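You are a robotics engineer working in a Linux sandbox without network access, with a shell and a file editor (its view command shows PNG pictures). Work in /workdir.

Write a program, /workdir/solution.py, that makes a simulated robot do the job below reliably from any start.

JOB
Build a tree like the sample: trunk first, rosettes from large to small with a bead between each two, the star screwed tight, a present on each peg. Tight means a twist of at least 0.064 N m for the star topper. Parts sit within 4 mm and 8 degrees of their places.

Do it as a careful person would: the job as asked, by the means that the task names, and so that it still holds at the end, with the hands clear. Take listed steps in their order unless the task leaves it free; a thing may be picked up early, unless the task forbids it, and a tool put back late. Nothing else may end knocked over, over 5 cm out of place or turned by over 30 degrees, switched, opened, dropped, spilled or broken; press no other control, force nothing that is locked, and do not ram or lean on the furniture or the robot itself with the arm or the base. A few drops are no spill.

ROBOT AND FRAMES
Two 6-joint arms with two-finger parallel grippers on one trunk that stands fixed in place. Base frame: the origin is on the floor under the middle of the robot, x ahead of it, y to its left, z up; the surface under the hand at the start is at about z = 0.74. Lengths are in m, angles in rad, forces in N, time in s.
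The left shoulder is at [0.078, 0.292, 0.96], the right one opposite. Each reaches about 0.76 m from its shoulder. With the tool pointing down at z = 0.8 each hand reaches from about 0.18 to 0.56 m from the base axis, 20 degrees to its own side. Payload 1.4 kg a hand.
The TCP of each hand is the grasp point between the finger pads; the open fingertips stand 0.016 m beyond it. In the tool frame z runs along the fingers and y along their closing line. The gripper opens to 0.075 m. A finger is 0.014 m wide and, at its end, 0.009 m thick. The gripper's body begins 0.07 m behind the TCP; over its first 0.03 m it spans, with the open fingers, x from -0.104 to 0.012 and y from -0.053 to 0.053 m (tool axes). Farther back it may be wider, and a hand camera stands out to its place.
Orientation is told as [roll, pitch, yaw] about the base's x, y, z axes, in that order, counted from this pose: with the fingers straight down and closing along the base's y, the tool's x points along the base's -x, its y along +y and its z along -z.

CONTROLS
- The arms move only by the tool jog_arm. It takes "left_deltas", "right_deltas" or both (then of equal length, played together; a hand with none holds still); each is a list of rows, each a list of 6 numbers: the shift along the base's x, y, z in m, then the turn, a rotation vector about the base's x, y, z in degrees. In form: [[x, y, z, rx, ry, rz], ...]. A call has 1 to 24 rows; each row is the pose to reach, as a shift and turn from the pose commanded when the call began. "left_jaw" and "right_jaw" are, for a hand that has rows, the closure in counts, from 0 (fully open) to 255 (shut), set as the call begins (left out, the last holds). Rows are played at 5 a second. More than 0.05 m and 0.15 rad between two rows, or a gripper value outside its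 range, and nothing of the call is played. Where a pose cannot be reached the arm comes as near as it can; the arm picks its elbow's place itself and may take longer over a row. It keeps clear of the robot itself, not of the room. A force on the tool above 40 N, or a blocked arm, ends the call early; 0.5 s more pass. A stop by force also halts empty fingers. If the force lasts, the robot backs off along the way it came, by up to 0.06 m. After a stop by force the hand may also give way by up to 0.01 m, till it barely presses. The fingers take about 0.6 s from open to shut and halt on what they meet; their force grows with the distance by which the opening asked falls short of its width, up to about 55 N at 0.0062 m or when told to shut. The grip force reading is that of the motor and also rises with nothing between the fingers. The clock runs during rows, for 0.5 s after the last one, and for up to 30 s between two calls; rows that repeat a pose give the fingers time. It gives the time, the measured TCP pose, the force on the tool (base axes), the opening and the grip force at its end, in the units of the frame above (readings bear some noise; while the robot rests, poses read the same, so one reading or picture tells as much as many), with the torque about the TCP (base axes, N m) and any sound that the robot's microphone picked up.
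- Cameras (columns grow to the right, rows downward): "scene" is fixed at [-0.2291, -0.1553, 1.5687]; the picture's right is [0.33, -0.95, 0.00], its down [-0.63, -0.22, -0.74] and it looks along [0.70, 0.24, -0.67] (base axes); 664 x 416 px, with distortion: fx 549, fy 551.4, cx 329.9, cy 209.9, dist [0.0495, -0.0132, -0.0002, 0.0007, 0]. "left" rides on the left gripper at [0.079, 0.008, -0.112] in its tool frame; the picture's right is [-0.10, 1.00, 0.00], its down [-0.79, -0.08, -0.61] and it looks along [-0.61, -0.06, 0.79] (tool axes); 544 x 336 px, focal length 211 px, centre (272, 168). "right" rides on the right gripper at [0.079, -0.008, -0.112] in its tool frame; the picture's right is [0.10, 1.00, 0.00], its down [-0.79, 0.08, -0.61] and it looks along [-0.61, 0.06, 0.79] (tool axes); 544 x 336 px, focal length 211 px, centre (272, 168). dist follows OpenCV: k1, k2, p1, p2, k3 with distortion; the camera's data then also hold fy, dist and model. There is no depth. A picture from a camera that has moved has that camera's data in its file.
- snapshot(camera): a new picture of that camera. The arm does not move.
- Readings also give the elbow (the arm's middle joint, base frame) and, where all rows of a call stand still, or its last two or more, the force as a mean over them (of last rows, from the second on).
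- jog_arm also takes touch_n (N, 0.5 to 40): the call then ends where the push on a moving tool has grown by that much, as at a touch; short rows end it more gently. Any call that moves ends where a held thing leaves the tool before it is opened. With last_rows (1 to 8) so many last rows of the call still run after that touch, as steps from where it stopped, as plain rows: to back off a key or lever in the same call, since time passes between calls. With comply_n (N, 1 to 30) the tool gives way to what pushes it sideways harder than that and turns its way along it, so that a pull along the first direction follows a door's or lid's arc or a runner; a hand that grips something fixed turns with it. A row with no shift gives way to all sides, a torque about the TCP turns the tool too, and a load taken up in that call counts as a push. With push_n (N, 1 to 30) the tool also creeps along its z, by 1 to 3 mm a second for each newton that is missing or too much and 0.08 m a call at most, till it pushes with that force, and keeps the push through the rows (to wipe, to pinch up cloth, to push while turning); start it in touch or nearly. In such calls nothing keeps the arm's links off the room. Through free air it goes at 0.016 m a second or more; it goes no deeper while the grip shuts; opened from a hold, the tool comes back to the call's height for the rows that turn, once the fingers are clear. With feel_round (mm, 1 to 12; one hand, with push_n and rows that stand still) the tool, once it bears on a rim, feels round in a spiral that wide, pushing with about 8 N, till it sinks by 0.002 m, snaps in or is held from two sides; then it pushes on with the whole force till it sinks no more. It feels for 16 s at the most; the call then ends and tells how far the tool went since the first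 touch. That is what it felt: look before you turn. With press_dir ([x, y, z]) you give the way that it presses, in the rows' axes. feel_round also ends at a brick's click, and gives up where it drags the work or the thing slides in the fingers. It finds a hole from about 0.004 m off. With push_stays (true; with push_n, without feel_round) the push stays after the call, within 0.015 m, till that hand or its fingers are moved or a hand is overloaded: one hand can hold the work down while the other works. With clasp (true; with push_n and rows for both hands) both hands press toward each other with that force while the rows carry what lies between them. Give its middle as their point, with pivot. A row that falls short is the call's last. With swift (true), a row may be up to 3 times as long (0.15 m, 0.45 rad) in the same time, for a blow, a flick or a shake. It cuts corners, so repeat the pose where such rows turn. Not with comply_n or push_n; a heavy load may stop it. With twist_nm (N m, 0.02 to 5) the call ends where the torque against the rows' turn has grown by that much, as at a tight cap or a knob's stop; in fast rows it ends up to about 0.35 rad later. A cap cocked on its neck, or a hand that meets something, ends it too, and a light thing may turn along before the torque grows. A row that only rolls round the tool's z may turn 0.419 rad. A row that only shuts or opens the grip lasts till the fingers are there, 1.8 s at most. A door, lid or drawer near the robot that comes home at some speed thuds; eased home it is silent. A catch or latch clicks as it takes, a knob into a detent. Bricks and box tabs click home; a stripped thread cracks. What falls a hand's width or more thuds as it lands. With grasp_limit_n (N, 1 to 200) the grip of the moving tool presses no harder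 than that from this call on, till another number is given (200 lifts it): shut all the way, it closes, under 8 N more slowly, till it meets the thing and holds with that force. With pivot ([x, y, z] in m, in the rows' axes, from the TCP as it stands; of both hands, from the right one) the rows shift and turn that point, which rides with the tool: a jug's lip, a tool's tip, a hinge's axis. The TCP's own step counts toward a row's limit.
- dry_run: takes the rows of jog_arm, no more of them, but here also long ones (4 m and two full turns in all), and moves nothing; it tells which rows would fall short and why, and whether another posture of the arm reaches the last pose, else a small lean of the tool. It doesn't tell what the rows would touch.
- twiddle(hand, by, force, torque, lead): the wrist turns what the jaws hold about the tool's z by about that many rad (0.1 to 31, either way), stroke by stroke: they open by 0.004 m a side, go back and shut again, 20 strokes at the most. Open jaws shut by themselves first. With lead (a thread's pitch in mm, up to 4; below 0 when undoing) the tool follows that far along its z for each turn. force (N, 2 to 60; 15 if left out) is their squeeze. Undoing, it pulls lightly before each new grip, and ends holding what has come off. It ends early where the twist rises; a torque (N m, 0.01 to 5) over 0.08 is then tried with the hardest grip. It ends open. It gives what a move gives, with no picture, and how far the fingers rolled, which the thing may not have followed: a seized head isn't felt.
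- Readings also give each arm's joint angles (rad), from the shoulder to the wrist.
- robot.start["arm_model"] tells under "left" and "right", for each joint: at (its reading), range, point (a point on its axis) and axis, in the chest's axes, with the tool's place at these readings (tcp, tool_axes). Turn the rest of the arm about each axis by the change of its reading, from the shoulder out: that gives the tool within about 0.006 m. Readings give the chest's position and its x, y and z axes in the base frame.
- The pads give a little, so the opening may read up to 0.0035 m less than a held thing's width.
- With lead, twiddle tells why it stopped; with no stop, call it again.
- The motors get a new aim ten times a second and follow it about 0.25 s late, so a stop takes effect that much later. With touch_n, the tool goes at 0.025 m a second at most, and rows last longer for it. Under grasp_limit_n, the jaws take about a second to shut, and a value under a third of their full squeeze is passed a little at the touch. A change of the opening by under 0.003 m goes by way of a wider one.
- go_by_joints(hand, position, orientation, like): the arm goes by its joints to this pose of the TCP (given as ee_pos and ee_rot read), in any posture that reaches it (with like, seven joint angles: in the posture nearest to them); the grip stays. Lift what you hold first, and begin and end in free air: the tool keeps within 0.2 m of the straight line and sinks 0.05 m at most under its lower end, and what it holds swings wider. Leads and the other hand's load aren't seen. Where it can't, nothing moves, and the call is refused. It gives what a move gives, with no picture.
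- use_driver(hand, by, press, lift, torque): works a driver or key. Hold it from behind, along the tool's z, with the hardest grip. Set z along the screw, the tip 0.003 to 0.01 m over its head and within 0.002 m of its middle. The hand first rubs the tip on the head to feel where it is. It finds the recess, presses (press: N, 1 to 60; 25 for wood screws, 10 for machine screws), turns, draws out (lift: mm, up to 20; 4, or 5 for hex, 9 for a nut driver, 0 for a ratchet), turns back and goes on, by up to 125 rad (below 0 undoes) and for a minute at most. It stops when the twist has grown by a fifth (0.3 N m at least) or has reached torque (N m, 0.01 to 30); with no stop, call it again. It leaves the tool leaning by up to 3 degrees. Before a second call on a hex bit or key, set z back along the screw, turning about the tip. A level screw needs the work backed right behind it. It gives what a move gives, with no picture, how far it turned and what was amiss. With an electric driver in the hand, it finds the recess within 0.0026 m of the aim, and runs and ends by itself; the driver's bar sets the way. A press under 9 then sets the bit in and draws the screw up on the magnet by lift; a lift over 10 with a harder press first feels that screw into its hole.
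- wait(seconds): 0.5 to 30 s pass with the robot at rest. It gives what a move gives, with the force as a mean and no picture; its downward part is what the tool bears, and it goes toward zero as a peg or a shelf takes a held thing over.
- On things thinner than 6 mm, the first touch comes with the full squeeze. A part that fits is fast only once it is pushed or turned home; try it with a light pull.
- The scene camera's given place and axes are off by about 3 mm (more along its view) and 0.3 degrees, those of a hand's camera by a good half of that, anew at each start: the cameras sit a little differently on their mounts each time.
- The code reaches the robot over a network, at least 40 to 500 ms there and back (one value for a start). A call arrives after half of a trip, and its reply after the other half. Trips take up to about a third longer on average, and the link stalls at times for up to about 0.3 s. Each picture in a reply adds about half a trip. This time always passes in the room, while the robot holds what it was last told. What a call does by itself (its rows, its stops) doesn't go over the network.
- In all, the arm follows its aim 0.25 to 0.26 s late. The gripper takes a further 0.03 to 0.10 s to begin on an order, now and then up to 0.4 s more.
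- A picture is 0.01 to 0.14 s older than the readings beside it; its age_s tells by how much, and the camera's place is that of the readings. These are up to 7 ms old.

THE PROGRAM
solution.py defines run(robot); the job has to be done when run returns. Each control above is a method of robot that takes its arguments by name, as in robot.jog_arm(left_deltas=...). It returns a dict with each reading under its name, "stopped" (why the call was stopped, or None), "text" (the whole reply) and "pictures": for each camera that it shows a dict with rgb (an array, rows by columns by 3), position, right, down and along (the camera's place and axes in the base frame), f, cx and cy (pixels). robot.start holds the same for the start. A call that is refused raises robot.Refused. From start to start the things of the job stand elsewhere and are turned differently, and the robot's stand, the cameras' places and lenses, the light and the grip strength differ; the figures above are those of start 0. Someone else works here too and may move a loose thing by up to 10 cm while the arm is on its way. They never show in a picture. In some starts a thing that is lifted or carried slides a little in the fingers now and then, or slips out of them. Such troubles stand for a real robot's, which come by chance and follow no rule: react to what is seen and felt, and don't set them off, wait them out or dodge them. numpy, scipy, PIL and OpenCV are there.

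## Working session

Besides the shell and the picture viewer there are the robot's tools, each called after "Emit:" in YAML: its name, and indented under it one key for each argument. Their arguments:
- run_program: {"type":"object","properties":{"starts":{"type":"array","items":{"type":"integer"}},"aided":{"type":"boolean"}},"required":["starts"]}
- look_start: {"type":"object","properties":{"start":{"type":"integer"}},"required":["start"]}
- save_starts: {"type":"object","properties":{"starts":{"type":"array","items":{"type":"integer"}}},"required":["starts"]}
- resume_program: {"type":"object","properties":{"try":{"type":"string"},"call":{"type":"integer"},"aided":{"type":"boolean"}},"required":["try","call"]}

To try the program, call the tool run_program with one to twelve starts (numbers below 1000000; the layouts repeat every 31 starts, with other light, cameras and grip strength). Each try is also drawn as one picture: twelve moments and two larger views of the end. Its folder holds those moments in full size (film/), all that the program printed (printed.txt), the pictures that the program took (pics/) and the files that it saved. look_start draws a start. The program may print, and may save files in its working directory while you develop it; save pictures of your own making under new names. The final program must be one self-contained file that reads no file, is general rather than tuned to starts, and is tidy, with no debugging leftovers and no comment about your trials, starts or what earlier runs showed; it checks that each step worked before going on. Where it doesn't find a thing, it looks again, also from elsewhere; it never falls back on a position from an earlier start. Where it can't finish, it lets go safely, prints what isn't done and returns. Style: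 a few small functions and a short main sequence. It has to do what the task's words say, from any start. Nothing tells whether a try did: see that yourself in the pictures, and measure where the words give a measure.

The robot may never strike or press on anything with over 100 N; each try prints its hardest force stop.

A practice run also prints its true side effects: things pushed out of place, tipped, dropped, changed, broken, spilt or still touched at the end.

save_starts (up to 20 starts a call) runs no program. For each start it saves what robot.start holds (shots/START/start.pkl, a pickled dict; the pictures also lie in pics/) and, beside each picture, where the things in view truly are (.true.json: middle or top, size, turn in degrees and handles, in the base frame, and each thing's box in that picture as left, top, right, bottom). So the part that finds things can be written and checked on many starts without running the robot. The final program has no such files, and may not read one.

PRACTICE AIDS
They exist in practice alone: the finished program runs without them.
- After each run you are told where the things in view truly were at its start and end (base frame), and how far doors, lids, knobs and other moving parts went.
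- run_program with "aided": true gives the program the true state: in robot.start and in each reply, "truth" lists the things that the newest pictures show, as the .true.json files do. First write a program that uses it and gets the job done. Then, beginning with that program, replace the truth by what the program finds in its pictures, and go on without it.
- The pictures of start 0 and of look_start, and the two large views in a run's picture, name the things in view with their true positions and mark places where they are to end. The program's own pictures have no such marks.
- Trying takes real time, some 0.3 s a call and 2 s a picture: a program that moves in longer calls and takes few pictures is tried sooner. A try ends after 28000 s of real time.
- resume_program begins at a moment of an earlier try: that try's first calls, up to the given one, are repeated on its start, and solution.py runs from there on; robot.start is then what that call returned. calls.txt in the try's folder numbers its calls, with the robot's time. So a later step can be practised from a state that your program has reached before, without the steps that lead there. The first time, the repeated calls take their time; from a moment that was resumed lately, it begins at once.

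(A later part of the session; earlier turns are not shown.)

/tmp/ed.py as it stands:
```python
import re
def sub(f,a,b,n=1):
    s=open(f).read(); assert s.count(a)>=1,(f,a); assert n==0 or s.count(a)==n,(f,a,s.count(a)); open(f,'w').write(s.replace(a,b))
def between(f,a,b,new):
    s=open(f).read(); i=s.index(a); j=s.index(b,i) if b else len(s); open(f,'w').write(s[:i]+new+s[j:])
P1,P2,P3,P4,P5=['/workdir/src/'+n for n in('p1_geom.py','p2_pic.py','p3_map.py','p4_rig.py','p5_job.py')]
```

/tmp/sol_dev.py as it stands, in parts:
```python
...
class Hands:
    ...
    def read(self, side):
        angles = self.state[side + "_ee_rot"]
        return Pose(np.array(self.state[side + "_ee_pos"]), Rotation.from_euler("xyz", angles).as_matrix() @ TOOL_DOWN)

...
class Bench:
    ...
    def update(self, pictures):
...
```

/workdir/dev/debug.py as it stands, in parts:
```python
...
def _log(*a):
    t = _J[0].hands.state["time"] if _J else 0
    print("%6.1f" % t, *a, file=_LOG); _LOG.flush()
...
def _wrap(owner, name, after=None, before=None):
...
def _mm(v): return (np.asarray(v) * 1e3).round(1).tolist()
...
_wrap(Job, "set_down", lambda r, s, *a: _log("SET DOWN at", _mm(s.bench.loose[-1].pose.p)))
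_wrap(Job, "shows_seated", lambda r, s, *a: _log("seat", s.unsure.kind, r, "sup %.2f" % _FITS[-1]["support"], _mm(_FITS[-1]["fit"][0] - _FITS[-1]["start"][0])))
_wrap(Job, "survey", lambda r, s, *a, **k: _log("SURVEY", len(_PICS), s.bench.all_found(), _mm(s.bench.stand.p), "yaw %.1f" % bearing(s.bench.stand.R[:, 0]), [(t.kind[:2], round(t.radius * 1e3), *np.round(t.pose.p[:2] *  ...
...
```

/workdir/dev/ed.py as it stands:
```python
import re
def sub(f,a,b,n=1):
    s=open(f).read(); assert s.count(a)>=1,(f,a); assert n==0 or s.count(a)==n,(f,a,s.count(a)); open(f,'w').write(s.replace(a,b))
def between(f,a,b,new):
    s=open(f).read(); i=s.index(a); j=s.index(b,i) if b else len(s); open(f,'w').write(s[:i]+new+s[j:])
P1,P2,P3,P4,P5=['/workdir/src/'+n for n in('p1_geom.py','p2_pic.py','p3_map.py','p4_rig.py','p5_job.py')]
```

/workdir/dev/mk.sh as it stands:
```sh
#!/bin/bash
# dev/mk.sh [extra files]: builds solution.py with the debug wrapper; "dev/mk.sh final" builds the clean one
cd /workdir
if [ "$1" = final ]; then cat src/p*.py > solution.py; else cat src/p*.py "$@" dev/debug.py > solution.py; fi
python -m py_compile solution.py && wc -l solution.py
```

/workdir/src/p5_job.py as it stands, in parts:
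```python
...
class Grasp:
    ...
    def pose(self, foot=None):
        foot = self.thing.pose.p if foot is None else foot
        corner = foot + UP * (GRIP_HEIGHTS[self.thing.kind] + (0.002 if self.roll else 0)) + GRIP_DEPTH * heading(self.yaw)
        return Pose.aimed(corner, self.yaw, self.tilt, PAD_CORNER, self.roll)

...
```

```bash
cd /workdir; python - <<'EOF'
import sys; sys.path.insert(0,'/tmp')
from ed import *
sub('dev/debug.py','''_log("seat", s.unsure.kind, r, "sup %.2f" % _FITS[-1]["support"], _mm(_FITS[-1]["fit"][0] - _FITS[-1]["start"][0])))''','''_log("seat", s.unsure.kind, r, "#%d" % (len(_PICS) - 1), "blob %.2f fit %.2f" % (_L["search_shape"].support, _L["fit_shape"].support), _mm(_L["fit_shape"].pose.p - a[1])))
_L = {}
_wrap(globals(), "search_shape", lambda r, *a, **k: _L.update(search_shape=r))
_wrap(globals(), "fit_shape", lambda r, *a, **k: _L.update(fit_shape=r))
_wrap(globals(), "find_standing", lambda r, ps, t: _log("standing", t.kind, [p.n for p in ps], None if r is None else _mm(r.p - t.pose.p)))''')
EOF
dev/mk.sh; OMP_NUM_THREADS=1 python dev/sim.py 0 4 2>&1 | cut -c1-400; cat dev/sum.sh; df -h /workdir | tail -1; du -sh runs
```

```text
1676 solution.py
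0 703s cpu 44 [] [] {}
4 677s cpu 52 [] [] {}
#!/bin/bash
# sum.sh RUN : compact summary of all starts of a run
cd /workdir
for d in runs/$1_start*; do echo "== $d"
grep "sink" $d/log.txt | awk '{n=NF-7; printf "%s%s%d%s ", substr($3,1,2), ($4=="True"?"":"!"), n, ($6>0?"L"$6:"")}'; echo
grep " seat" $d/log.txt | awk '{ if ($6<0.6) printf "seat %s %s %s%s%s | ", substr($3,1,2),$6,$7,$8,$9}'
grep -c "stroke" $d/log.txt | tr '\n' ' '; grep "stroke" $d/log.txt | tail -3 | awk '{printf "%s w%s Tz%s | ", $3,$7,$9}'; echo
grep "CALL" $d/log.txt | grep -v "torque grew" | sed 's/jog_arm stopped://; s/; the commanded.*one//; s/None heard//' | cut -c1-140 | head -6; done
/dev/vda        252G  3.1G   79G   4% /
1.6G	runs
```

```bash
cd /workdir; python - <<'EOF'
s=open('dev/sum.sh').read()
s=s.replace('''awk '{ if ($6<0.6) printf "seat %s %s %s%s%s | ", substr($3,1,2),$6,$7,$8,$9}\'''','''awk '{ if ($7+$9<1.15 || $4!="True") printf "seat %s %s %s %s %s | ", substr($3,1,2),$4,$5,$7,$9}\'''')
open('dev/sum.sh','w').write(s)
EOF
grep seat dev/sum.sh; cp -r src src_030
```

```text
grep " seat" $d/log.txt | awk '{ if ($7+$9<1.15 || $4!="True") printf "seat %s %s %s %s %s | ", substr($3,1,2),$4,$5,$7,$9}'
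```

Emit:
run_program:
  starts: [186,188,189,190,192,193,194,196,197,198,199,201]
  aided: true

```text
start 186: the program ran to its end; ended at 1219 s after 682 calls; force stops 0; side effects: none; picture: runs/030_start186/film.png
truly, at the start (base frame, m): tree stand middle [0.489, 0.07, 0.868], turned -88.0 degrees; tree trunk middle [0.362, -0.124, 0.754], turned -62.0 degrees; paper rosette middle [0.59, 0.304, 0.749], turned -72.0 degrees; spacer bead middle [0.469, 0.259, 0.748], turned -96.0 degrees; paper rosette middle [0.642, -0.086, 0.749], turned -96.0 degrees; spacer bead middle [0.356, 0.189, 0.748], turned 107.0 degrees; paper rosette middle [0.47, 0.486, 0.749], turned -123.0 degrees; spacer bead middle [0.342, 0.093, 0.748], turned -99.0 degrees; paper rosette middle [0.536, -0.283, 0.749], turned 65.0 degrees; spacer bead middle [0.446, -0.079, 0.748], turned -61.0 degrees; paper rosette middle [0.382, 0.267, 0.749], turned -103.0 degrees; spacer bead middle [0.331, 0.013, 0.748], turned -93.0 degrees; paper rosette middle [0.487, -0.167, 0.749], turned -94.0 degrees; round present middle [0.61, 0.146, 0.755], turned -51.0 degrees; round present middle [0.637, 0.041, 0.755], turned 43.0 degrees; star topper middle [0.634, -0.286, 0.774], turned 124.0 degrees
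truly, at the end (base frame, m): tree stand middle [0.489, 0.075, 0.868], turned -92.0 degrees; paper rosette middle [0.489, 0.075, 0.797], turned -100.0 degrees; paper rosette middle [0.489, 0.075, 0.832], turned -75.0 degrees; paper rosette middle [0.49, 0.075, 0.867], turned 173.0 degrees; paper rosette middle [0.489, 0.074, 0.902], turned 105.0 degrees; paper rosette middle [0.489, 0.075, 0.936], turned -129.0 degrees; paper rosette middle [0.489, 0.075, 0.971], turned -75.0 degrees; round present middle [0.492, 0.162, 0.775], turned -103.0 degrees; round present middle [0.487, -0.013, 0.775], turned 75.0 degrees; star topper middle [0.489, 0.075, 1.019], turned -139.0 degrees
Trouble: the fingers closed to 0 mm on the bead.
The tree is built.

start 188: the program ran to its end; ended at 1173 s after 669 calls; force stops 0; side effects: none; picture: runs/030_start188/film.png
truly, at the start (base frame, m): tree stand middle [0.527, -0.008, 0.868], turned 90.0 degrees; tree trunk middle [0.409, -0.168, 0.754], turned 168.0 degrees; paper rosette middle [0.695, 0.213, 0.749], turned -112.0 degrees; spacer bead middle [0.458, 0.149, 0.748], turned 141.0 degrees; paper rosette middle [0.644, -0.217, 0.749], turned -98.0 degrees; spacer bead middle [0.402, 0.086, 0.748], turned -9.0 degrees; paper rosette middle [0.423, 0.361, 0.749], turned -94.0 degrees; spacer bead middle [0.413, 0.022, 0.748], turned -38.0 degrees; paper rosette middle [0.623, -0.358, 0.749], turned -67.0 degrees; spacer bead middle [0.372, -0.032, 0.748], turned -89.0 degrees; paper rosette middle [0.533, 0.238, 0.749], turned -102.0 degrees; spacer bead middle [0.415, -0.121, 0.748], turned -81.0 degrees; paper rosette middle [0.485, -0.161, 0.749], turned -84.0 degrees; round present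 middle [0.697, 0.066, 0.755], turned 78.0 degrees; round present middle [0.659, -0.104, 0.755], turned -114.0 degrees; star topper middle [0.406, -0.259, 0.774], turned -28.0 degrees
truly, at the end (base frame, m): tree stand middle [0.523, -0.005, 0.868], turned 87.0 degrees; tree trunk middle [0.523, -0.005, 0.774], turned -178.0 degrees; paper rosette middle [0.523, -0.005, 0.797], turned -133.0 degrees; paper rosette middle [0.523, -0.005, 0.832], turned -83.0 degrees; spacer bead middle [0.523, -0.005, 0.884], turned -14.0 degrees; paper rosette middle [0.523, -0.005, 0.867], turned -148.0 degrees; spacer bead middle [0.523, -0.005, 0.815], turned -36.0 degrees; paper rosette middle [0.523, -0.005, 0.902], turned -37.0 degrees; paper rosette middle [0.523, -0.005, 0.936], turned -130.0 degrees; spacer bead middle [0.523, -0.005, 0.849], turned -60.0 degrees; paper rosette middle [0.523, -0.005, 0.971], turned -76.0 degrees; round present middle [0.527, 0.082, 0.775], turned 18.0 degrees; round present middle [0.518, -0.092, 0.775], turned -47.0 degrees; star topper middle [0.523, -0.005, 1.019], turned 31.0 degrees
The tree is built.

start 189: the program ran to its end; ended at 1249 s after 637 calls; force stops 0; side effects: none; picture: runs/030_start189/film.png
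truly, at the start (base frame, m): tree stand middle [0.512, 0.064, 0.868], turned -89.0 degrees; tree trunk middle [0.404, -0.089, 0.754], turned -60.0 degrees; paper rosette middle [0.693, 0.281, 0.749], turned -89.0 degrees; spacer bead middle [0.389, 0.191, 0.748], turned -88.0 degrees; paper rosette middle [0.606, -0.146, 0.749], turned -93.0 degrees; spacer bead middle [0.491, 0.226, 0.748], turned -88.0 degrees; paper rosette middle [0.458, 0.427, 0.749], turned -72.0 degrees; spacer bead middle [0.395, 0.119, 0.748], turned -102.0 degrees; paper rosette middle [0.614, -0.283, 0.749], turned 74.0 degrees; spacer bead middle [0.387, 0.071, 0.748], turned -96.0 degrees; paper rosette middle [0.554, 0.289, 0.749], turned -91.0 degrees; spacer bead middle [0.392, -0.014, 0.748], turned -105.0 degrees; paper rosette middle [0.5, -0.135, 0.749], turned -90.0 degrees; round present middle [0.56, 0.211, 0.755], turned -121.0 degrees; round present middle [0.614, -0.016, 0.755], turned -42.0 degrees; star topper middle [0.427, -0.157, 0.774], turned -23.0 degrees
truly, at the end (base frame, m): tree stand middle [0.513, 0.066, 0.868], turned -93.0 degrees; tree trunk middle [0.513, 0.066, 0.774], turned -56.0 degrees; paper rosette middle [0.512, 0.066, 0.797], turned -101.0 degrees; paper rosette middle [0.513, 0.066, 0.832], turned -79.0 degrees; paper rosette middle [0.513, 0.066, 0.867], turned -119.0 degrees; paper rosette middle [0.513, 0.066, 0.902], turned 103.0 degrees; paper rosette middle [0.513, 0.066, 0.936], turned -121.0 degrees; paper rosette middle [0.513, 0.066, 0.971], turned -167.0 degrees; round present middle [0.518, 0.153, 0.775], turned -164.0 degrees; round present middle [0.508, -0.021, 0.775], turned -2.0 degrees; star topper middle [0.513,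 0.066, 1.019], turned -30.0 degrees
The tree is built.

start 190: the program ran to its end; ended at 1138 s after 677 calls; force stops 0; side effects: none; picture: runs/030_start190/film.png
truly, at the start (base frame, m): tree stand middle [0.465, -0.079, 0.868], turned -83.0 degrees; tree trunk middle [0.343, -0.229, 0.754], turned -97.0 degrees; paper rosette middle [0.652, 0.093, 0.749], turned -56.0 degrees; spacer bead middle [0.407, 0.131, 0.748], turned -90.0 degrees; paper rosette middle [0.605, -0.324, 0.749], turned -104.0 degrees; spacer bead middle [0.358, 0.02, 0.748], turned -61.0 degrees; paper rosette middle [0.476, 0.283, 0.749], turned 129.0 degrees; spacer bead middle [0.362, -0.076, 0.748], turned -87.0 degrees; paper rosette middle [0.379, -0.397, 0.749], turned -120.0 degrees; spacer bead middle [0.355, -0.034, 0.748], turned -67.0 degrees; paper rosette middle [0.485, 0.151, 0.749], turned 73.0 degrees; spacer bead middle [0.337, -0.148, 0.748], turned -90.0 degrees; paper rosette middle [0.468, -0.244, 0.749], turned -86.0 degrees; round present middle [0.584, -0.058, 0.755], turned -115.0 degrees; round present middle [0.601, -0.193, 0.755], turned -17.0 degrees; star topper middle [0.403, -0.516, 0.774], turned 53.0 degrees
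truly, at the end (base frame, m): tree stand middle [0.459, -0.077, 0.868], turned -89.0 degrees; tree trunk middle [0.46, -0.077, 0.774], turned -73.0 degrees; paper rosette middle [0.459, -0.077, 0.797], turned -81.0 degrees; paper rosette middle [0.46, -0.077, 0.832], turned -87.0 degrees; spacer bead middle [0.46, -0.077, 0.815], turned -73.0 degrees; paper rosette middle [0.46, -0.077, 0.867], turned 79.0 degrees; spacer bead middle [0.46, -0.077, 0.884], turned -88.0 degrees; paper rosette middle [0.459, -0.077, 0.902], turned -88.0 degrees; spacer bead middle [0.46, -0.077, 0.849], turned -71.0 degrees; paper rosette middle [0.459, -0.077, 0.936], turned 44.0 degrees; paper rosette middle [0.459, -0.077, 0.971], turned -71.0 degrees; round present middle [0.458, 0.011, 0.775], turned -112.0 degrees; round present middle [0.461, -0.164, 0.775], turned 60.0 degrees; star topper middle [0.459, -0.077, 1.019], turned 26.0 degrees
The tree is built.

start 192: the program ran to its end; ended at 1239 s after 750 calls; force stops 0; side effects: none; picture: runs/030_start192/film.png
truly, at the start (base frame, m): tree stand middle [0.56, -0.106, 0.868], turned -91.0 degrees; tree trunk middle [0.46, -0.215, 0.754], turned -77.0 degrees; paper rosette middle [0.721, 0.103, 0.749], turned -96.0 degrees; spacer bead middle [0.461, -0.018, 0.748], turned -72.0 degrees; paper rosette middle [0.625, -0.305, 0.749], turned -90.0 degrees; spacer bead middle [0.456, -0.115, 0.748], turned -84.0 degrees; paper rosette middle [0.518, 0.265, 0.749], turned -110.0 degrees; spacer bead middle [0.399, -0.002, 0.748], turned 45.0 degrees; paper rosette middle [0.44, -0.405, 0.749], turned -73.0 degrees; spacer bead middle [0.397, -0.076, 0.748], turned -85.0 degrees; paper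 rosette middle [0.474, 0.079, 0.749], turned 163.0 degrees; spacer bead middle [0.406, -0.24, 0.748], turned -67.0 degrees; paper rosette middle [0.477, -0.295, 0.749], turned -105.0 degrees; round present middle [0.574, 0.056, 0.755], turned -86.0 degrees; round present middle [0.674, -0.08, 0.755], turned 131.0 degrees; star topper middle [0.629, -0.427, 0.774], turned -61.0 degrees
truly, at the end (base frame, m): tree stand middle [0.558, -0.104, 0.868], turned -95.0 degrees; tree trunk middle [0.558, -0.104, 0.774], turned -73.0 degrees; paper rosette middle [0.558, -0.104, 0.797], turned -118.0 degrees; paper rosette middle [0.558, -0.104, 0.832], turned -72.0 degrees; spacer bead middle [0.558, -0.104, 0.919], turned -94.0 degrees; paper rosette middle [0.558, -0.104, 0.867], turned -153.0 degrees; spacer bead middle [0.559, -0.104, 0.815], turned 30.0 degrees; paper rosette middle [0.558, -0.104, 0.902], turned -49.0 degrees; paper rosette middle [0.558, -0.104, 0.936], turned 133.0 degrees; spacer bead middle [0.558, -0.104, 0.954], turned -47.0 degrees; paper rosette middle [0.558, -0.104, 0.971], turned -92.0 degrees; round present middle [0.566, -0.017, 0.775], turned -152.0 degrees; round present middle [0.55, -0.191, 0.775], turned 161.0 degrees; star topper middle [0.558, -0.104, 1.019], turned 19.0 degrees
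Trouble: the bead is not where it was.
The tree is built.

start 193: the program ran to its end; ended at 1294 s after 700 calls; force stops 0; side effects: none; picture: runs/030_start193/film.png
truly, at the start (base frame, m): tree stand middle [0.468, 0.079, 0.868], turned -89.0 degrees; tree trunk middle [0.367, -0.138, 0.754], turned -59.0 degrees; paper rosette middle [0.638, 0.249, 0.749], turned -106.0 degrees; spacer bead middle [0.327, 0.229, 0.748], turned -76.0 degrees; paper rosette middle [0.573, -0.118, 0.749], turned -83.0 degrees; spacer bead middle [0.369, 0.171, 0.748], turned -45.0 degrees; paper rosette middle [0.519, 0.417, 0.749], turned -13.0 degrees; spacer bead middle [0.371, 0.115, 0.748], turned -94.0 degrees; paper rosette middle [0.504, -0.323, 0.749], turned -88.0 degrees; spacer bead middle [0.338, 0.021, 0.748], turned -88.0 degrees; paper rosette middle [0.477, 0.263, 0.749], turned -87.0 degrees; spacer bead middle [0.332, -0.068, 0.748], turned -78.0 degrees; paper rosette middle [0.441, -0.098, 0.749], turned -81.0 degrees; round present middle [0.572, 0.117, 0.755], turned -54.0 degrees; round present middle [0.652, 0.127, 0.755], turned 53.0 degrees; star topper middle [0.352, -0.297, 0.774], turned -22.0 degrees
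truly, at the end (base frame, m): tree stand middle [0.455, 0.08, 0.868], turned -103.0 degrees; paper rosette middle [0.455, 0.08, 0.797], turned -155.0 degrees; paper rosette middle [0.455, 0.08, 0.832], turned -83.0 degrees; paper rosette middle [0.455, 0.08, 0.867], turned -64.0 degrees; paper rosette middle [0.455, 0.08, 0.902], turned -83.0 degrees; paper rosette middle [0.455, 0.08, 0.936], turned -125.0 degrees; spacer bead middle [0.455, 0.08, 0.954], turned -67.0 degrees; paper rosette middle [0.455, 0.08, 0.971], turned -67.0 degrees; round present middle [0.435, -0.005, 0.775], turned 38.0 degrees; round present middle [0.475, 0.165, 0.775], turned -19.0 degrees; star topper middle [0.455, 0.08, 1.019], turned 32.0 degrees; elf thigh middle [0.377, -0.595, 0.758], turned -90.0 degrees; elf hand middle [0.46, -0.614, 0.758], turned -150.0 degrees
The tree is built.

start 194: the program ran to its end; ended at 1228 s after 672 calls; force stops 0; side effects: none; picture: runs/030_start194/film.png
truly, at the start (base frame, m): tree stand middle [0.519, -0.103, 0.868], turned -90.0 degrees; tree trunk middle [0.406, -0.237, 0.754], turned 120.0 degrees; paper rosette middle [0.644, 0.149, 0.749], turned -87.0 degrees; spacer bead middle [0.414, 0.054, 0.748], turned -92.0 degrees; paper rosette middle [0.653, -0.3, 0.749], turned -86.0 degrees; spacer bead middle [0.487, 0.044, 0.748], turned -71.0 degrees; paper rosette middle [0.442, 0.285, 0.749], turned -25.0 degrees; spacer bead middle [0.397, -0.051, 0.748], turned 18.0 degrees; paper rosette middle [0.503, -0.479, 0.749], turned -117.0 degrees; spacer bead middle [0.382, -0.13, 0.748], turned -102.0 degrees; paper rosette middle [0.454, 0.129, 0.749], turned -73.0 degrees; spacer bead middle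 [0.428, -0.107, 0.748], turned -85.0 degrees; paper rosette middle [0.544, -0.275, 0.749], turned -94.0 degrees; round present middle [0.648, -0.04, 0.755], turned 151.0 degrees; round present middle [0.637, -0.142, 0.755], turned -115.0 degrees; star topper middle [0.639, -0.444, 0.774], turned 142.0 degrees
truly, at the end (base frame, m): tree stand middle [0.517, -0.101, 0.868], turned -93.0 degrees; tree trunk middle [0.517, -0.102, 0.774], turned 134.0 degrees; paper rosette middle [0.518, -0.101, 0.797], turned -111.0 degrees; paper rosette middle [0.518, -0.101, 0.832], turned -63.0 degrees; spacer bead middle [0.517, -0.101, 0.954], turned -82.0 degrees; paper rosette middle [0.517, -0.101, 0.867], turned -67.0 degrees; spacer bead middle [0.518, -0.101, 0.849], turned -1.0 degrees; paper rosette middle [0.518, -0.101, 0.902], turned -77.0 degrees; spacer bead middle [0.517, -0.102, 0.884], turned -106.0 degrees; paper rosette middle [0.518, -0.101, 0.936], turned -97.0 degrees; spacer bead middle [0.518, -0.101, 0.919], turned -73.0 degrees; paper rosette middle [0.517, -0.101, 0.971], turned -77.0 degrees; round present middle [0.522, -0.014, 0.775], turned 102.0 degrees; round present middle [0.512, -0.189, 0.775], turned -111.0 degrees; star topper middle [0.517, -0.101, 1.019], turned -157.0 degrees
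The tree is built.

start 196: the program ran to its end; ended at 1331 s after 668 calls; force stops 0; side effects: none; picture: runs/030_start196/film.png
truly, at the start (base frame, m): tree stand middle [0.41, -0.07, 0.868], turned -91.0 degrees; tree trunk middle [0.305, -0.304, 0.754], turned -86.0 degrees; paper rosette middle [0.602, 0.131, 0.749], turned -96.0 degrees; spacer bead middle [0.337, 0.114, 0.748], turned -66.0 degrees; paper rosette middle [0.529, -0.3, 0.749], turned -80.0 degrees; spacer bead middle [0.288, 0.011, 0.748], turned -107.0 degrees; paper rosette middle [0.421, 0.285, 0.749], turned -113.0 degrees; spacer bead middle [0.285, -0.039, 0.748], turned 44.0 degrees; paper rosette middle [0.52, -0.465, 0.749], turned -97.0 degrees; spacer bead middle [0.285, -0.1, 0.748], turned -82.0 degrees; paper rosette middle [0.442, 0.106, 0.749], turned -100.0 degrees; spacer bead middle [0.318, -0.189, 0.748], turned -78.0 degrees; paper rosette middle [0.39, -0.253, 0.749], turned -122.0 degrees; round present middle [0.582, -0.077, 0.755], turned -55.0 degrees; round present middle [0.557, -0.176, 0.755], turned -98.0 degrees; star topper middle [0.319, -0.364, 0.774], turned -110.0 degrees
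truly, at the end (base frame, m): tree stand middle [0.402, -0.065, 0.868], turned -95.0 degrees; tree trunk middle [0.402, -0.065, 0.774], turned 8.0 degrees; paper rosette middle [0.403, -0.065, 0.797], turned -118.0 degrees; spacer bead middle [0.403, -0.065, 0.815], turned -84.0 degrees; paper rosette middle [0.403, -0.065, 0.832], turned -39.0 degrees; spacer bead middle [0.403, -0.065, 0.849], turned -119.0 degrees; paper rosette middle [0.403, -0.065, 0.867], turned -164.0 degrees; spacer bead middle [0.402, -0.065, 0.884], turned 61.0 degrees; paper rosette middle [0.402, -0.065, 0.902], turned -39.0 degrees; paper rosette middle [0.403, -0.065, 0.936], turned -118.0 degrees; spacer bead middle [0.402, -0.065, 0.954], turned -75.0 degrees; paper rosette middle [0.402, -0.065, 0.971], turned -100.0 degrees; round present middle [0.41, 0.022, 0.775], turned -105.0 degrees; round present middle [0.395, -0.152, 0.775], turned -29.0 degrees; star topper middle [0.402, -0.065, 1.019], turned -146.0 degrees
Trouble: the left arm stopped: left hand out of reach, approached as far as the arm can.
The tree is built.

start 197: the program ran to its end; ended at 1306 s after 665 calls; force stops 0; side effects: none; picture: runs/030_start197/film.png
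truly, at the start (base frame, m): tree stand middle [0.505, -0.12, 0.868], turned -89.0 degrees; tree trunk middle [0.349, -0.268, 0.754], turned -115.0 degrees; paper rosette middle [0.579, 0.093, 0.749], turned -78.0 degrees; spacer bead middle [0.33, 0.041, 0.748], turned -90.0 degrees; paper rosette middle [0.607, -0.321, 0.749], turned -101.0 degrees; spacer bead middle [0.407, -0.017, 0.748], turned -119.0 degrees; paper rosette middle [0.458, 0.267, 0.749], turned -103.0 degrees; spacer bead middle [0.409, -0.126, 0.748], turned -90.0 degrees; paper rosette middle [0.411, -0.399, 0.749], turned 13.0 degrees; spacer bead middle [0.339, -0.046, 0.748], turned -126.0 degrees; paper rosette middle [0.438, 0.086, 0.749], turned -78.0 degrees; spacer bead middle [0.345, -0.141, 0.748], turned -91.0 degrees; paper rosette middle [0.439, -0.289, 0.749], turned -68.0 degrees; round present middle [0.672, -0.108, 0.755], turned 20.0 degrees; round present middle [0.607, -0.053, 0.755], turned -121.0 degrees; star topper middle [0.566, -0.47, 0.774], turned 57.0 degrees
truly, at the end (base frame, m): tree stand middle [0.502, -0.118, 0.868], turned -93.0 degrees; tree trunk middle [0.502, -0.118, 0.774], turned -104.0 degrees; paper rosette middle [0.503, -0.119, 0.797], turned -107.0 degrees; spacer bead middle [0.503, -0.118, 0.919], turned -126.0 degrees; paper rosette middle [0.503, -0.118, 0.832], turned -85.0 degrees; spacer bead middle [0.503, -0.118, 0.815], turned -138.0 degrees; paper rosette middle [0.503, -0.118, 0.867], turned -148.0 degrees; spacer bead middle [0.503, -0.118, 0.849], turned -94.0 degrees; paper rosette middle [0.503, -0.118, 0.902], turned 41.0 degrees; paper rosette middle [0.503, -0.118, 0.936], turned -107.0 degrees; spacer bead middle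 [0.503, -0.118, 0.954], turned -144.0 degrees; paper rosette middle [0.503, -0.118, 0.971], turned -54.0 degrees; round present middle [0.498, -0.206, 0.775], turned 54.0 degrees; round present middle [0.507, -0.031, 0.775], turned -149.0 degrees; star topper middle [0.502, -0.118, 1.019], turned 19.0 degrees
The tree is built.

start 198: the program ran to its end; ended at 1256 s after 683 calls; force stops 0; side effects: none; picture: runs/030_start198/film.png
truly, at the start (base frame, m): tree stand middle [0.47, 0.075, 0.868], turned -84.0 degrees; tree trunk middle [0.345, -0.103, 0.754], turned -126.0 degrees; paper rosette middle [0.696, 0.235, 0.749], turned -107.0 degrees; spacer bead middle [0.36, 0.198, 0.748], turned -21.0 degrees; paper rosette middle [0.569, -0.145, 0.749], turned -96.0 degrees; spacer bead middle [0.365, 0.147, 0.748], turned -92.0 degrees; paper rosette middle [0.486, 0.48, 0.749], turned -39.0 degrees; spacer bead middle [0.359, 0.079, 0.748], turned 110.0 degrees; paper rosette middle [0.374, -0.231, 0.749], turned -63.0 degrees; spacer bead middle [0.343, 0.027, 0.748], turned -76.0 degrees; paper rosette middle [0.434, 0.306, 0.749], turned -82.0 degrees; spacer bead middle [0.348, -0.021, 0.748], turned -96.0 degrees; paper rosette middle [0.408, -0.098, 0.749], turned -179.0 degrees; round present middle [0.54, 0.227, 0.755], turned -114.0 degrees; round present middle [0.595, -0.001, 0.755], turned -94.0 degrees; star topper middle [0.344, -0.368, 0.774], turned 7.0 degrees
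truly, at the end (base frame, m): tree stand middle [0.462, 0.08, 0.868], turned -87.0 degrees; paper rosette middle [0.462, 0.08, 0.797], turned -129.0 degrees; paper rosette middle [0.462, 0.08, 0.832], turned -73.0 degrees; spacer bead middle [0.462, 0.08, 0.919], turned -121.0 degrees; paper rosette middle [0.462, 0.08, 0.867], turned -99.0 degrees; paper rosette middle [0.462, 0.08, 0.902], turned 15.0 degrees; paper rosette middle [0.462, 0.08, 0.936], turned -115.0 degrees; spacer bead middle [0.462, 0.08, 0.954], turned -100.0 degrees; paper rosette middle [0.462, 0.08, 0.971], turned -163.0 degrees; round present middle [0.458, 0.167, 0.775], turned 172.0 degrees; round present middle [0.466, -0.007, 0.775], turned -32.0 degrees; star topper middle [0.462, 0.08, 1.019], turned 42.0 degrees; elf hand middle [0.46, -0.614, 0.758], turned -150.0 degrees
Trouble: the rosette is not where it was.
The tree is built.

start 199: the program ran to its end; ended at 1318 s after 713 calls; force stops 0; side effects: none; picture: runs/030_start199/film.png
truly, at the start (base frame, m): tree stand middle [0.537, -0.113, 0.868], turned -92.0 degrees; tree trunk middle [0.379, -0.236, 0.754], turned -93.0 degrees; paper rosette middle [0.654, 0.097, 0.749], turned -90.0 degrees; spacer bead middle [0.409, 0.093, 0.748], turned 134.0 degrees; paper rosette middle [0.621, -0.307, 0.749], turned 94.0 degrees; spacer bead middle [0.411, -0.001, 0.748], turned -98.0 degrees; paper rosette middle [0.625, 0.262, 0.749], turned -141.0 degrees; spacer bead middle [0.42, -0.041, 0.748], turned -177.0 degrees; paper rosette middle [0.485, -0.399, 0.749], turned -91.0 degrees; spacer bead middle [0.399, -0.131, 0.748], turned 32.0 degrees; paper rosette middle [0.483, 0.065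, 0.749], turned 86.0 degrees; spacer bead middle [0.409, -0.188, 0.748], turned -96.0 degrees; paper rosette middle [0.483, -0.277, 0.749], turned -106.0 degrees; round present middle [0.671, -0.05, 0.755], turned -121.0 degrees; round present middle [0.646, -0.139, 0.755], turned -66.0 degrees; star topper middle [0.399, -0.355, 0.774], turned -142.0 degrees
truly, at the end (base frame, m): tree stand middle [0.534, -0.11, 0.868], turned -96.0 degrees; tree trunk middle [0.534, -0.11, 0.774], turned -94.0 degrees; paper rosette middle [0.534, -0.11, 0.797], turned -115.0 degrees; spacer bead middle [0.535, -0.11, 0.815], turned 101.0 degrees; paper rosette middle [0.534, -0.11, 0.832], turned 121.0 degrees; spacer bead middle [0.534, -0.11, 0.954], turned -122.0 degrees; paper rosette middle [0.534, -0.11, 0.867], turned 179.0 degrees; spacer bead middle [0.535, -0.11, 0.919], turned 131.0 degrees; paper rosette middle [0.535, -0.11, 0.902], turned -107.0 degrees; paper rosette middle [0.535, -0.11, 0.937], turned 62.0 degrees; paper rosette middle [0.535, -0.11, 0.972], turned -84.0 degrees; round present middle [0.526, -0.197, 0.775], turned -70.0 degrees; round present middle [0.542, -0.023, 0.775], turned -135.0 degrees; star topper middle [0.534, -0.11, 1.019], turned -162.0 degrees
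The tree is built.

start 201: the program ran to its end; ended at 1251 s after 627 calls; force stops 0; side effects: none; picture: runs/030_start201/film.png
truly, at the start (base frame, m): tree stand middle [0.47, -0.049, 0.868], turned -79.0 degrees; tree trunk middle [0.35, -0.248, 0.754], turned -118.0 degrees; paper rosette middle [0.64, 0.204, 0.749], turned -75.0 degrees; spacer bead middle [0.344, 0.105, 0.748], turned -106.0 degrees; paper rosette middle [0.594, -0.283, 0.749], turned -92.0 degrees; spacer bead middle [0.341, 0.038, 0.748], turned -75.0 degrees; paper rosette middle [0.471, 0.298, 0.749], turned -97.0 degrees; spacer bead middle [0.36, -0.011, 0.748], turned -127.0 degrees; paper rosette middle [0.509, -0.42, 0.749], turned -116.0 degrees; spacer bead middle [0.326, -0.055, 0.748], turned -93.0 degrees; paper rosette middle [0.453, 0.134, 0.749], turned 111.0 degrees; spacer bead middle [0.365, -0.106, 0.748], turned -87.0 degrees; paper rosette middle [0.462, -0.232, 0.749], turned -106.0 degrees; round present middle [0.641, 0.048, 0.755], turned -106.0 degrees; round present middle [0.617, -0.139, 0.755], turned -85.0 degrees; star topper middle [0.373, -0.431, 0.774], turned 44.0 degrees
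truly, at the end (base frame, m): tree stand middle [0.468, -0.048, 0.868], turned -82.0 degrees; tree trunk middle [0.468, -0.048, 0.774], turned -111.0 degrees; paper rosette middle [0.468, -0.048, 0.797], turned -109.0 degrees; spacer bead middle [0.468, -0.048, 0.815], turned -128.0 degrees; paper rosette middle [0.468, -0.048, 0.832], turned -67.0 degrees; spacer bead middle [0.468, -0.048, 0.849], turned -65.0 degrees; paper rosette middle [0.468, -0.048, 0.867], turned -143.0 degrees; paper rosette middle [0.468, -0.048, 0.902], turned -63.0 degrees; spacer bead middle [0.468, -0.048, 0.954], turned -81.0 degrees; paper rosette middle [0.468, -0.048, 0.936], turned 91.0 degrees; spacer bead middle [0.468, -0.048, 0.919], turned -74.0 degrees; paper rosette middle [0.468, -0.048, 0.971], turned -85.0 degrees; round present middle [0.455, 0.039, 0.775], turned -164.0 degrees; round present middle [0.481, -0.134, 0.775], turned -5.0 degrees; star topper middle [0.468, -0.048, 1.019], turned 32.0 degrees
The tree is built.
```

```bash
cd /workdir; dev/sum.sh 030 2>&1 | cut -c1-220
```

```text
== runs/030_start186
tr4 ro6 be3 ro5 be3 ro3 be3 ro3 be4 ro3 be3 ro4 st1 pr2 pr!6 pr5 
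25 False w10 Tz-0.01 | True w48 Tz-0.09 | True w48 Tz-0.02 | 
== runs/030_start188
tr2 ro2 be3 ro4 be3 ro2 be6 ro4 be2 ro3 be3 ro3 st1 pr2 pr2 
26 False w48 Tz0.0 | True w10 Tz0.04 | True w10 Tz-0.16 | 
== runs/030_start189
tr3 ro8 be3 ro3 be5 ro3 be3 ro3 be9 ro3 be3 ro3 st1 pr2 pr7 
25 False w48 Tz0.02 | True w10 Tz0.02 | True w10 Tz-0.1 | 
== runs/030_start190
tr5 ro3 be5 ro4 be3 ro4 be4 ro4 be3 ro2 be2 ro6 st1 pr!7 pr3 pr2 
25 False w48 Tz0.04 | True w10 Tz-0.09 | True w10 Tz-0.15 | 
== runs/030_start192
tr3 ro3L4 be3 ro3 be4 ro3L4 be3 ro3 be5 ro2 be5 ro3 st1 pr2 pr3 
25 False w48 Tz0.0 | True w10 Tz-0.02 | True w10 Tz-0.02 | 
== runs/030_start193
tr7 ro7 be3 ro5 be3 ro4 be4 ro9 be4 ro7 be4 ro4 st1 pr5 pr2 
25 False w10 Tz0.01 | True w48 Tz-0.02 | True w48 Tz-0.13 | 
== runs/030_start194
tr5 ro2 be4 ro3 be6 ro5 be4 ro4 be3 ro3 be5L1 ro3 st1 pr2 pr2 
25 False w48 Tz0.04 | True w10 Tz-0.02 | True w10 Tz-0.01 | 
== runs/030_start196
tr3 ro3 be4 ro4 be4 ro3 be8 ro4 be5 ro!9 ro5 be4 ro4 st1 pr2 pr2 
25 False w48 Tz0.02 | True w10 Tz-0.07 | True w10 Tz-0.1 | 
 250.4 CALL 137  : None ['left hand out of reach, approached as far as the arm can']
== runs/030_start197
tr3 ro3 be4 ro3 be3 ro5 be4 ro4 be5 ro3 be5 ro3 st2 pr2 pr3 
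25 False w48 Tz0.05 | True w10 Tz0.02 | True w10 Tz-0.01 | 
== runs/030_start198
tr8 ro6 be3 ro4 be4 ro4 be5 ro5 be3 ro3 be4 ro5 st1 pr3 pr3 
25 False w10 Tz0.11 | True w48 Tz-0.1 | True w48 Tz-0.15 | 
== runs/030_start199
tr3 ro2 be3 ro3 be4 ro3 be3 ro4 be4 ro4 be3 ro6 st1 pr3 pr5 
25 False w48 Tz0.03 | True w10 Tz-0.02 | True w10 Tz-0.12 | 
== runs/030_start201
tr3 ro5 be4 ro3 be3 ro4 be4 ro5 be3 ro2 be4 ro4 st1 pr2 pr2 
25 False w48 Tz0.01 | True w10 Tz-0.02 | True w10 Tz-0.05 | 
```

```bash
cd /workdir; grep "stroke\|FOUND" runs/030_start193/log.txt | cut -c1-230; echo; grep -n -B14 "fingers closed" runs/030_start186/log.txt | grep -v locate | cut -c1-170;
```

```text
 667.2 FOUND STAR left [-2.1, 1.9, -3.2]
 685.2 stroke False plate -73 w 10 Tz 0.04 strain [0.0, 0.1] drift [0.0, 0.0] [('tree', [0.468, 0.079, 0.868], -89.0, 0), ('star', [0.468, 0.079, 1.025], -73.0, 0)]
 700.1 stroke False plate 17 w 48 Tz 0.09 strain [0.5, 0.5] drift [0.0, 0.0] [('tree', [0.469, 0.079, 0.868], -89.0, 0), ('star', [0.469, 0.079, 1.024], -162.0, 0)]
 718.8 stroke False plate -73 w 10 Tz 0.05 strain [-0.3, -1.6] drift [0.4, 0.4] [('tree', [0.468, 0.079, 0.868], -90.0, 0), ('star', [0.468, 0.079, 1.024], 107.0, 0)]
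 734.5 stroke False plate 17 w 48 Tz 0.01 strain [0.4, -0.0] drift [0.2, -0.7] [('tree', [0.468, 0.079, 0.868], -90.0, 0), ('star', [0.468, 0.079, 1.024], 18.0, 0)]
 756.2 stroke False plate -73 w 10 Tz 0.01 strain [-0.4, -0.9] drift [0.5, -0.8] [('tree', [0.468, 0.079, 0.868], -90.0, 0), ('star', [0.468, 0.079, 1.024], -73.0, 0)]
 771.8 stroke False plate 18 w 48 Tz 0.08 strain [-0.3, 2.3] drift [0.2, -1.4] [('tree', [0.468, 0.079, 0.868], -90.0, 0), ('star', [0.468, 0.079, 1.023], -162.0, 0)]
 791.4 stroke False plate -73 w 10 Tz 0.03 strain [-1.0, -0.4] drift [-0.0, 0.3] [('tree', [0.467, 0.079, 0.868], -90.0, 0), ('star', [0.467, 0.079, 1.023], 107.0, 0)]
 807.6 stroke False plate 17 w 48 Tz 0.07 strain [0.0, -0.3] drift [-0.7, -0.0] [('tree', [0.467, 0.079, 0.868], -90.0, 0), ('star', [0.467, 0.079, 1.023], 17.0, 0)]
 827.6 stroke False plate -73 w 10 Tz 0.06 strain [0.9, -2.6] drift [-0.7, -0.3] [('tree', [0.467, 0.079, 0.868], -90.0, 0), ('star', [0.467, 0.079, 1.023], -73.0, 0)]
 835.7 FOUND STAR left [-1.2, -0.1, -6.0]
 850.1 stroke False plate 18 w 48 Tz 0.02 strain [-0.8, 1.3] drift [-0.1, -2.1] [('tree', [0.467, 0.079, 0.868], -90.0, 0), ('star', [0.467, 0.079, 1.022], -162.0, 0)]
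 869.6 stroke False plate -73 w 10 Tz 0.05 strain [0.1, 1.4] drift [-0.7, -1.1] [('tree', [0.467, 0.079, 0.868], -90.0, 0), ('star', [0.467, 0.079, 1.022], 107.0, 0)]
 885.6 stroke False plate 17 w 48 Tz 0.06 strain [0.3, 1.2] drift [-0.6, -0.2] [('tree', [0.467, 0.079, 0.868], -90.0, 0), ('star', [0.467, 0.079, 1.022], 19.0, 0)]
 904.9 stroke False plate -73 w 10 Tz 0.03 strain [-1.1, 0.1] drift [-0.4, 0.7] [('tree', [0.466, 0.079, 0.868], -89.0, 0), ('star', [0.466, 0.079, 1.022], -73.0, 0)]
 922.7 stroke False plate 16 w 48 Tz -0.01 strain [-1.3, -0.8] drift [-1.2, 0.8] [('tree', [0.465, 0.078, 0.868], -90.0, 0), ('star', [0.465, 0.078, 1.021], -163.0, 0)]
 941.9 stroke False plate -73 w 10 Tz 0.06 strain [-1.0, -3.1] drift [-2.1, 0.2] [('tree', [0.464, 0.078, 0.868], -91.0, 0), ('star', [0.464, 0.078, 1.021], 107.0, 0)]
 958.6 stroke False plate 17 w 48 Tz 0.03 strain [0.3, -1.2] drift [-2.7, -2.0] [('tree', [0.464, 0.078, 0.868], -91.0, 0), ('star', [0.464, 0.078, 1.021], 16.0, 0)]
 977.4 stroke False plate -75 w 9 Tz 0.05 strain [-5.6, -2.9] drift [-2.5, -2.8] [('tree', [0.457, 0.076, 0.868], -96.0, 0), ('star', [0.457, 0.076, 1.021], -75.0, 0)]
 985.7 FOUND STAR left [-11.2, -2.5, -6.8]
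1000.9 stroke False plate 17 w 48 Tz 0.07 strain [3.5, 2.7] drift [-6.4, -4.9] [('tree', [0.457, 0.075, 0.868], -96.0, 0), ('star', [0.457, 0.075, 1.02], -162.0, 0)]
1009.2 FOUND STAR left [-11.6, -2.5, -7.7]
1026.3 stroke False plate -74 w 10 Tz 0.02 strain [1.5, 2.1] drift [-4.0, -3.0] [('tree', [0.457, 0.075, 0.868], -96.0, 0), ('star', [0.457, 0.075, 1.02], 106.0, 0)]
1042.5 stroke False plate 16 w 48 Tz 0.0 strain [0.0, -0.5] drift [-2.9, -1.6] [('tree', [0.457, 0.076, 0.868], -96.0, 0), ('star', [0.457, 0.076, 1.02], 17.0, 0)]
1061.5 stroke False plate -73 w 10 Tz 0.03 strain [1.4, 1.0] drift [-2.9, -1.9] [('tree', [0.457, 0.076, 0.868], -96.0, 0), ('star', [0.457, 0.076, 1.02], -73.0, 0)]
1077.6 stroke False plate 16 w 48 Tz 0.08 strain [0.7, 0.2] drift [-1.9, -1.2] [('tree', [0.457, 0.076, 0.868], -96.0, 0), ('star', [0.457, 0.076, 1.019], -163.0, 0)]
1094.9 stroke False plate -73 w 10 Tz 0.01 strain [0.4, 0.7] drift [-1.4, -1.1] [('tree', [0.456, 0.075, 0.868], -96.0, 0), ('star', [0.456, 0.075, 1.019], 107.0, 0)]
1110.5 stroke True plate 33 w 48 Tz -0.02 strain [0.0, 0.0] drift [-1.1, -0.6] [('tree', [0.453, 0.076, 0.868], -99.0, 0), ('star', [0.453, 0.076, 1.019], 33.0, 0)]
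1120.7 stroke True plate 31 w 48 Tz -0.13 strain [0.0, 0.0] drift [-1.1, -0.6] [('tree', [0.455, 0.08, 0.868], -103.0, 0), ('star', [0.455, 0.08, 1.019], 32.0, 0)]

655- 472.5       play 313 l at [320.1, 19.8, 771.5] yt -47 47 lag [1.7, -2.7, 1.4] w 44.0 F [0.2, -0.9, 2.0] Tz 0.01 
656- 473.8       play 314 l at [320.2, 20.0, 771.6] yt -47 47 lag [1.8, -2.5, 1.5] w 44.0 F [0.4, -0.3, -0.2] Tz 0.02 
661- 473.8 standing bead [61, 62] [0.9, -3.3, -2.0]
662- 473.8 TAKE bead r11 left yaw+0 tilt 47 roll 0 gap 19 room 135 [328.1, 9.7, 738.0] call 315
663- 475.4       play 316 l at [328.2, 8.9, 745.4] yt -47 47 lag [-1.2, 0.6, -1.6] w 44.0 F [-0.3, 1.1, 1.1] Tz -0.02 
664- 476.4       play 317 l at [328.7, 8.1, 741.3] yt -47 47 lag [-0.7, -0.2, 0.3] w 44.0 F [0.4, 0.2, 1.1] Tz -0.02 
665- 480.5       play 318 l at [329.8, 7.3, 741.2] yt -47 47 lag [0.4, -0.9, 0.1] w 0.0 F [-0.5, 1.0, 0.5] Tz 0.01 
666- 482.0       play 319 l at [329.6, 7.7, 741.1] yt -47 47 lag [0.2, -0.5, -0.0] w 44.0 F [0.0, -0.1, 0.6] Tz 0.0 
667- 482.8       play 320 l at [321.0, 16.6, 770.3] yt -47 47 lag [1.7, -2.6, 0.2] w 44.0 F [1.6, -1.0, -1.5] Tz -0.01 
668- 483.7       play 321 l at [317.7, 20.8, 768.2] yt -47 47 lag [-1.6, 1.5, -1.7] w 44.0 F [0.0, -0.4, -1.2] Tz -0.02 
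669: 483.7 PRINT Trouble: the fingers closed to 0 mm on the bead.
```

```bash
cd /workdir; grep -n -B8 -A16 "CALL 137" runs/030_start196/log.txt | grep -v locate | cut -c1-170; grep "standing" runs/030_start*/log.txt | grep -v "\[[0-9]*, [0-9]*\] \[" | head
```

```text
258- 239.3       play 129 r at [413.0, -68.0, 838.5] yt 33 59 lag [-1.0, 0.6, -1.8] w 19.1 F [-0.3, 0.1, 1.1] Tz 0.01 
259- 240.8       play 130 r at [413.4, -67.3, 838.9] yt 33 59 lag [-0.7, 1.3, -1.5] w 34.2 F [-0.4, 0.3, 0.9] Tz -0.01 
260- 242.2       play 131 r at [385.6, -85.4, 852.8] yt 33 59 lag [1.1, 2.6, 0.4] w 34.2 F [1.4, 0.8, -0.5] Tz -0.02 
261- 243.7       play 132 r at [385.5, -85.3, 852.8] yt 33 59 lag [1.1, 2.6, 0.4] w 34.2 F [0.8, 1.3, -0.1] Tz 0.03 
262- 243.7 seat rosette True #28 blob 0.88 fit 0.72 [-1.5, 1.7, -1.3]
263- 249.0       play 134 l at [266.6, 36.0, 793.0] yt -52 25 lag [-1.7, 0.7, 0.2] w 45.0 F [0.2, 1.6, 0.3] Tz -0.05 
264- 250.4       play 135 l at [266.6, 36.0, 793.1] yt -52 25 lag [-1.7, 0.7, 0.3] w 45.0 F [-0.4, 0.5, 0.0] Tz -0.02 
266: 250.4 CALL 137 jog_arm stopped: None heard: None ['left hand out of reach, approached as far as the arm can']
267- 253.1       play 137 l at [280.0, 24.5, 772.6] yt -52 47 lag [0.0, 0.0, 0.0] w 45.0 F [0.2, 0.4, 1.0] Tz 0.0 left hand out of reach, approached as far as the arm can
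268- 253.1 PRINT Trouble: the left arm stopped: left hand out of reach, approached as far as the arm can.
269- 256.4       play 138 l at [269.1, 131.8, 1023.1] yt -5 8 lag [1.1, 1.7, -0.5] w 74.9 F [-1.3, 2.3, -1.5] Tz -0.03 
270- 257.9       play 139 l at [269.2, 132.0, 1023.2] yt -5 8 lag [1.2, 1.9, -0.4] w 74.9 F [-0.7, -0.3, -1.5] Tz -0.01 
271- 260.9       play 141 r at [268.5, -129.9, 1023.2] yt 5 8 lag [0.3, 0.3, -0.4] w 74.9 F [-1.6, -0.4, -1.2] Tz 0.04 
272- 263.6       play 142 r at [268.3, -129.6, 1023.3] yt 5 8 lag [0.1, 0.6, -0.3] w 74.9 F [-1.4, 0.0, -0.7] Tz -0.03 
273- 265.8       play 144 l at [344.6, 146.8, 1046.0] yt -15 33 lag [-0.4, -2.0, 1.7] w 74.9 F [0.5, -2.3, 0.5] Tz 0.04 
274- 267.3       play 145 l at [344.8, 146.8, 1045.6] yt -15 33 lag [-0.2, -2.0, 1.3] w 74.9 F [0.0, -1.2, 0.9] Tz 0.0 
275- 269.6       play 147 r at [344.3, -147.6, 1044.0] yt 15 33 lag [-0.7, 0.9, -0.2] w 74.9 F [-0.8, -0.1, -1.7] Tz -0.04 
276- 271.0       play 148 r at [344.2, -147.8, 1044.0] yt 15 33 lag [-0.8, 0.8, -0.2] w 74.9 F [0.0, 0.6, 0.3] Tz 0.03 
277- 273.4       play 150 l at [320.8, 322.8, 1033.9] yt 8 22 lag [-1.3, -1.1, 0.4] w 74.9 F [-0.4, 0.5, -1.2] Tz -0.02 
278- 274.9       play 151 l at [320.9, 322.5, 1033.9] yt 8 22 lag [-1.2, -1.4, 0.4] w 74.9 F [-0.8, -0.1, -0.6] Tz -0.01 
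279- 277.4       play 153 r at [323.0, -340.7, 1031.5] yt -8 22 lag [1.0, -0.3, -2.0] w 74.9 F [-0.6, 0.9, -1.1] Tz 0.0 
280- 278.8       play 154 r at [323.0, -341.0, 1032.3] yt -8 22 lag [1.0, -0.6, -1.3] w 74.9 F [0.2, 0.7, 0.5] Tz -0.07 
runs/030_start192/log.txt: 264.4 standing bead [36, 37] None
runs/030_start192/log.txt: 264.4 standing bead [37] None
runs/030_start192/log.txt: 267.1 standing bead [38] None
runs/030_start198/log.txt: 389.3 standing rosette [50, 51] None
runs/030_start198/log.txt: 389.3 standing rosette [51] None
runs/030_start198/log.txt: 392.6 standing rosette [52] None
```

```bash
cd /workdir; sed -n 281,320p runs/030_start196/log.txt | grep -v locate | cut -c1-200 | head -20; cat dev/tr.py | head -20; OMP_NUM_THREADS=1 python dev/tr.py 030_start186 bead | cut -c1-200 | sed -n 1,30p
```

```text
 278.8 SURVEY 37 True [412.0, -71.3, 995.5] yaw 88.0 [('ro', 34, 443, 105), ('pr', 14, 555, -178), ('ro', 52, 422, 285), ('pr', 14, 579, -79), ('be', 11, 317, -190), ('ro', 27, 388, -255), ('ro', 44, 
 288.5       play 157 l at [281.9, 20.6, 793.9] yt -52 25 lag [1.2, 1.6, 1.2] w 44.8 F [-1.4, 1.8, 1.4] Tz 0.01 
 289.9       play 158 l at [282.1, 20.8, 794.0] yt -52 25 lag [1.4, 1.8, 1.3] w 44.8 F [-0.2, 1.0, 0.5] Tz -0.02 
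 292.0       play 160 l at [281.2, 18.0, 771.5] yt -52 46 lag [2.0, -3.1, 1.5] w 44.8 F [0.8, 0.0, 0.3] Tz -0.02 
 293.4       play 161 l at [280.3, 19.3, 770.7] yt -52 46 lag [1.1, -1.8, 0.7] w 44.8 F [0.8, -0.6, -0.3] Tz -0.01 
"tr.py RUN name [n0 n1]: true positions of a kind of thing over the pictures, when they change"
import sys,pickle
P=pickle.load(open(f'/workdir/runs/{sys.argv[1]}/debug.pkl','rb'))[0]; seen=[]
for n,d in enumerate(P):
    for t in d['truth'] or []:
        if sys.argv[2] in t['name'] and (t['centre'],t['tilt']) not in seen:
            seen.append((t['centre'],t['tilt'])); print('#%d'%n,d['name'],'t %.0f'%d['state']['time'],t['name'],t['centre'],t['tilt'])
#0 left t 4 spacer bead [0.469, 0.259, 0.748] 0
#0 left t 4 spacer bead [0.356, 0.189, 0.748] 0
#0 left t 4 spacer bead [0.342, 0.093, 0.748] 0
#0 left t 4 spacer bead [0.446, -0.079, 0.748] 0
#0 left t 4 spacer bead [0.331, 0.013, 0.748] 0
#19 right t 162 spacer bead [0.488, 0.068, 1.014] 1
#21 right t 178 spacer bead [0.489, 0.07, 0.815] 0
#29 left t 248 spacer bead [0.488, 0.074, 1.019] 0
#31 left t 250 spacer bead [0.489, 0.071, 1.017] 0
#33 left t 264 spacer bead [0.489, 0.07, 0.85] 0
#41 right t 332 spacer bead [0.485, 0.07, 1.013] 0
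#43 right t 334 spacer bead [0.486, 0.071, 1.014] 0
#45 right t 348 spacer bead [0.489, 0.07, 0.885] 0
#50 right t 387 spacer bead [0.489, 0.07, 0.849] 0
#50 right t 387 spacer bead [0.489, 0.07, 0.884] 0
#53 left t 417 spacer bead [0.487, 0.07, 1.02] 0
#55 left t 431 spacer bead [0.49, 0.071, 0.919] 0
#63 left t 489 spacer bead [0.37, -0.074, 0.748] 0
#72 left t 543 spacer bead [0.487, 0.072, 1.018] 0
#74 left t 555 spacer bead [0.489, 0.07, 0.954] 0
#88 left t 811 spacer bead [0.489, 0.072, 0.954] 0
#90 left t 960 spacer bead [0.49, 0.073, 0.954] 0
#92 left t 1078 spacer bead [0.489, 0.075, 0.954] 0
#95 right t 1089 spacer bead [0.489, 0.075, 0.919] 0
#99 left t 1103 spacer bead [0.489, 0.075, 0.849] 0
#99 left t 1103 spacer bead [0.489, 0.074, 0.884] 0
#100 left t 1106 spacer bead [0.489, 0.074, 0.815] 0
```

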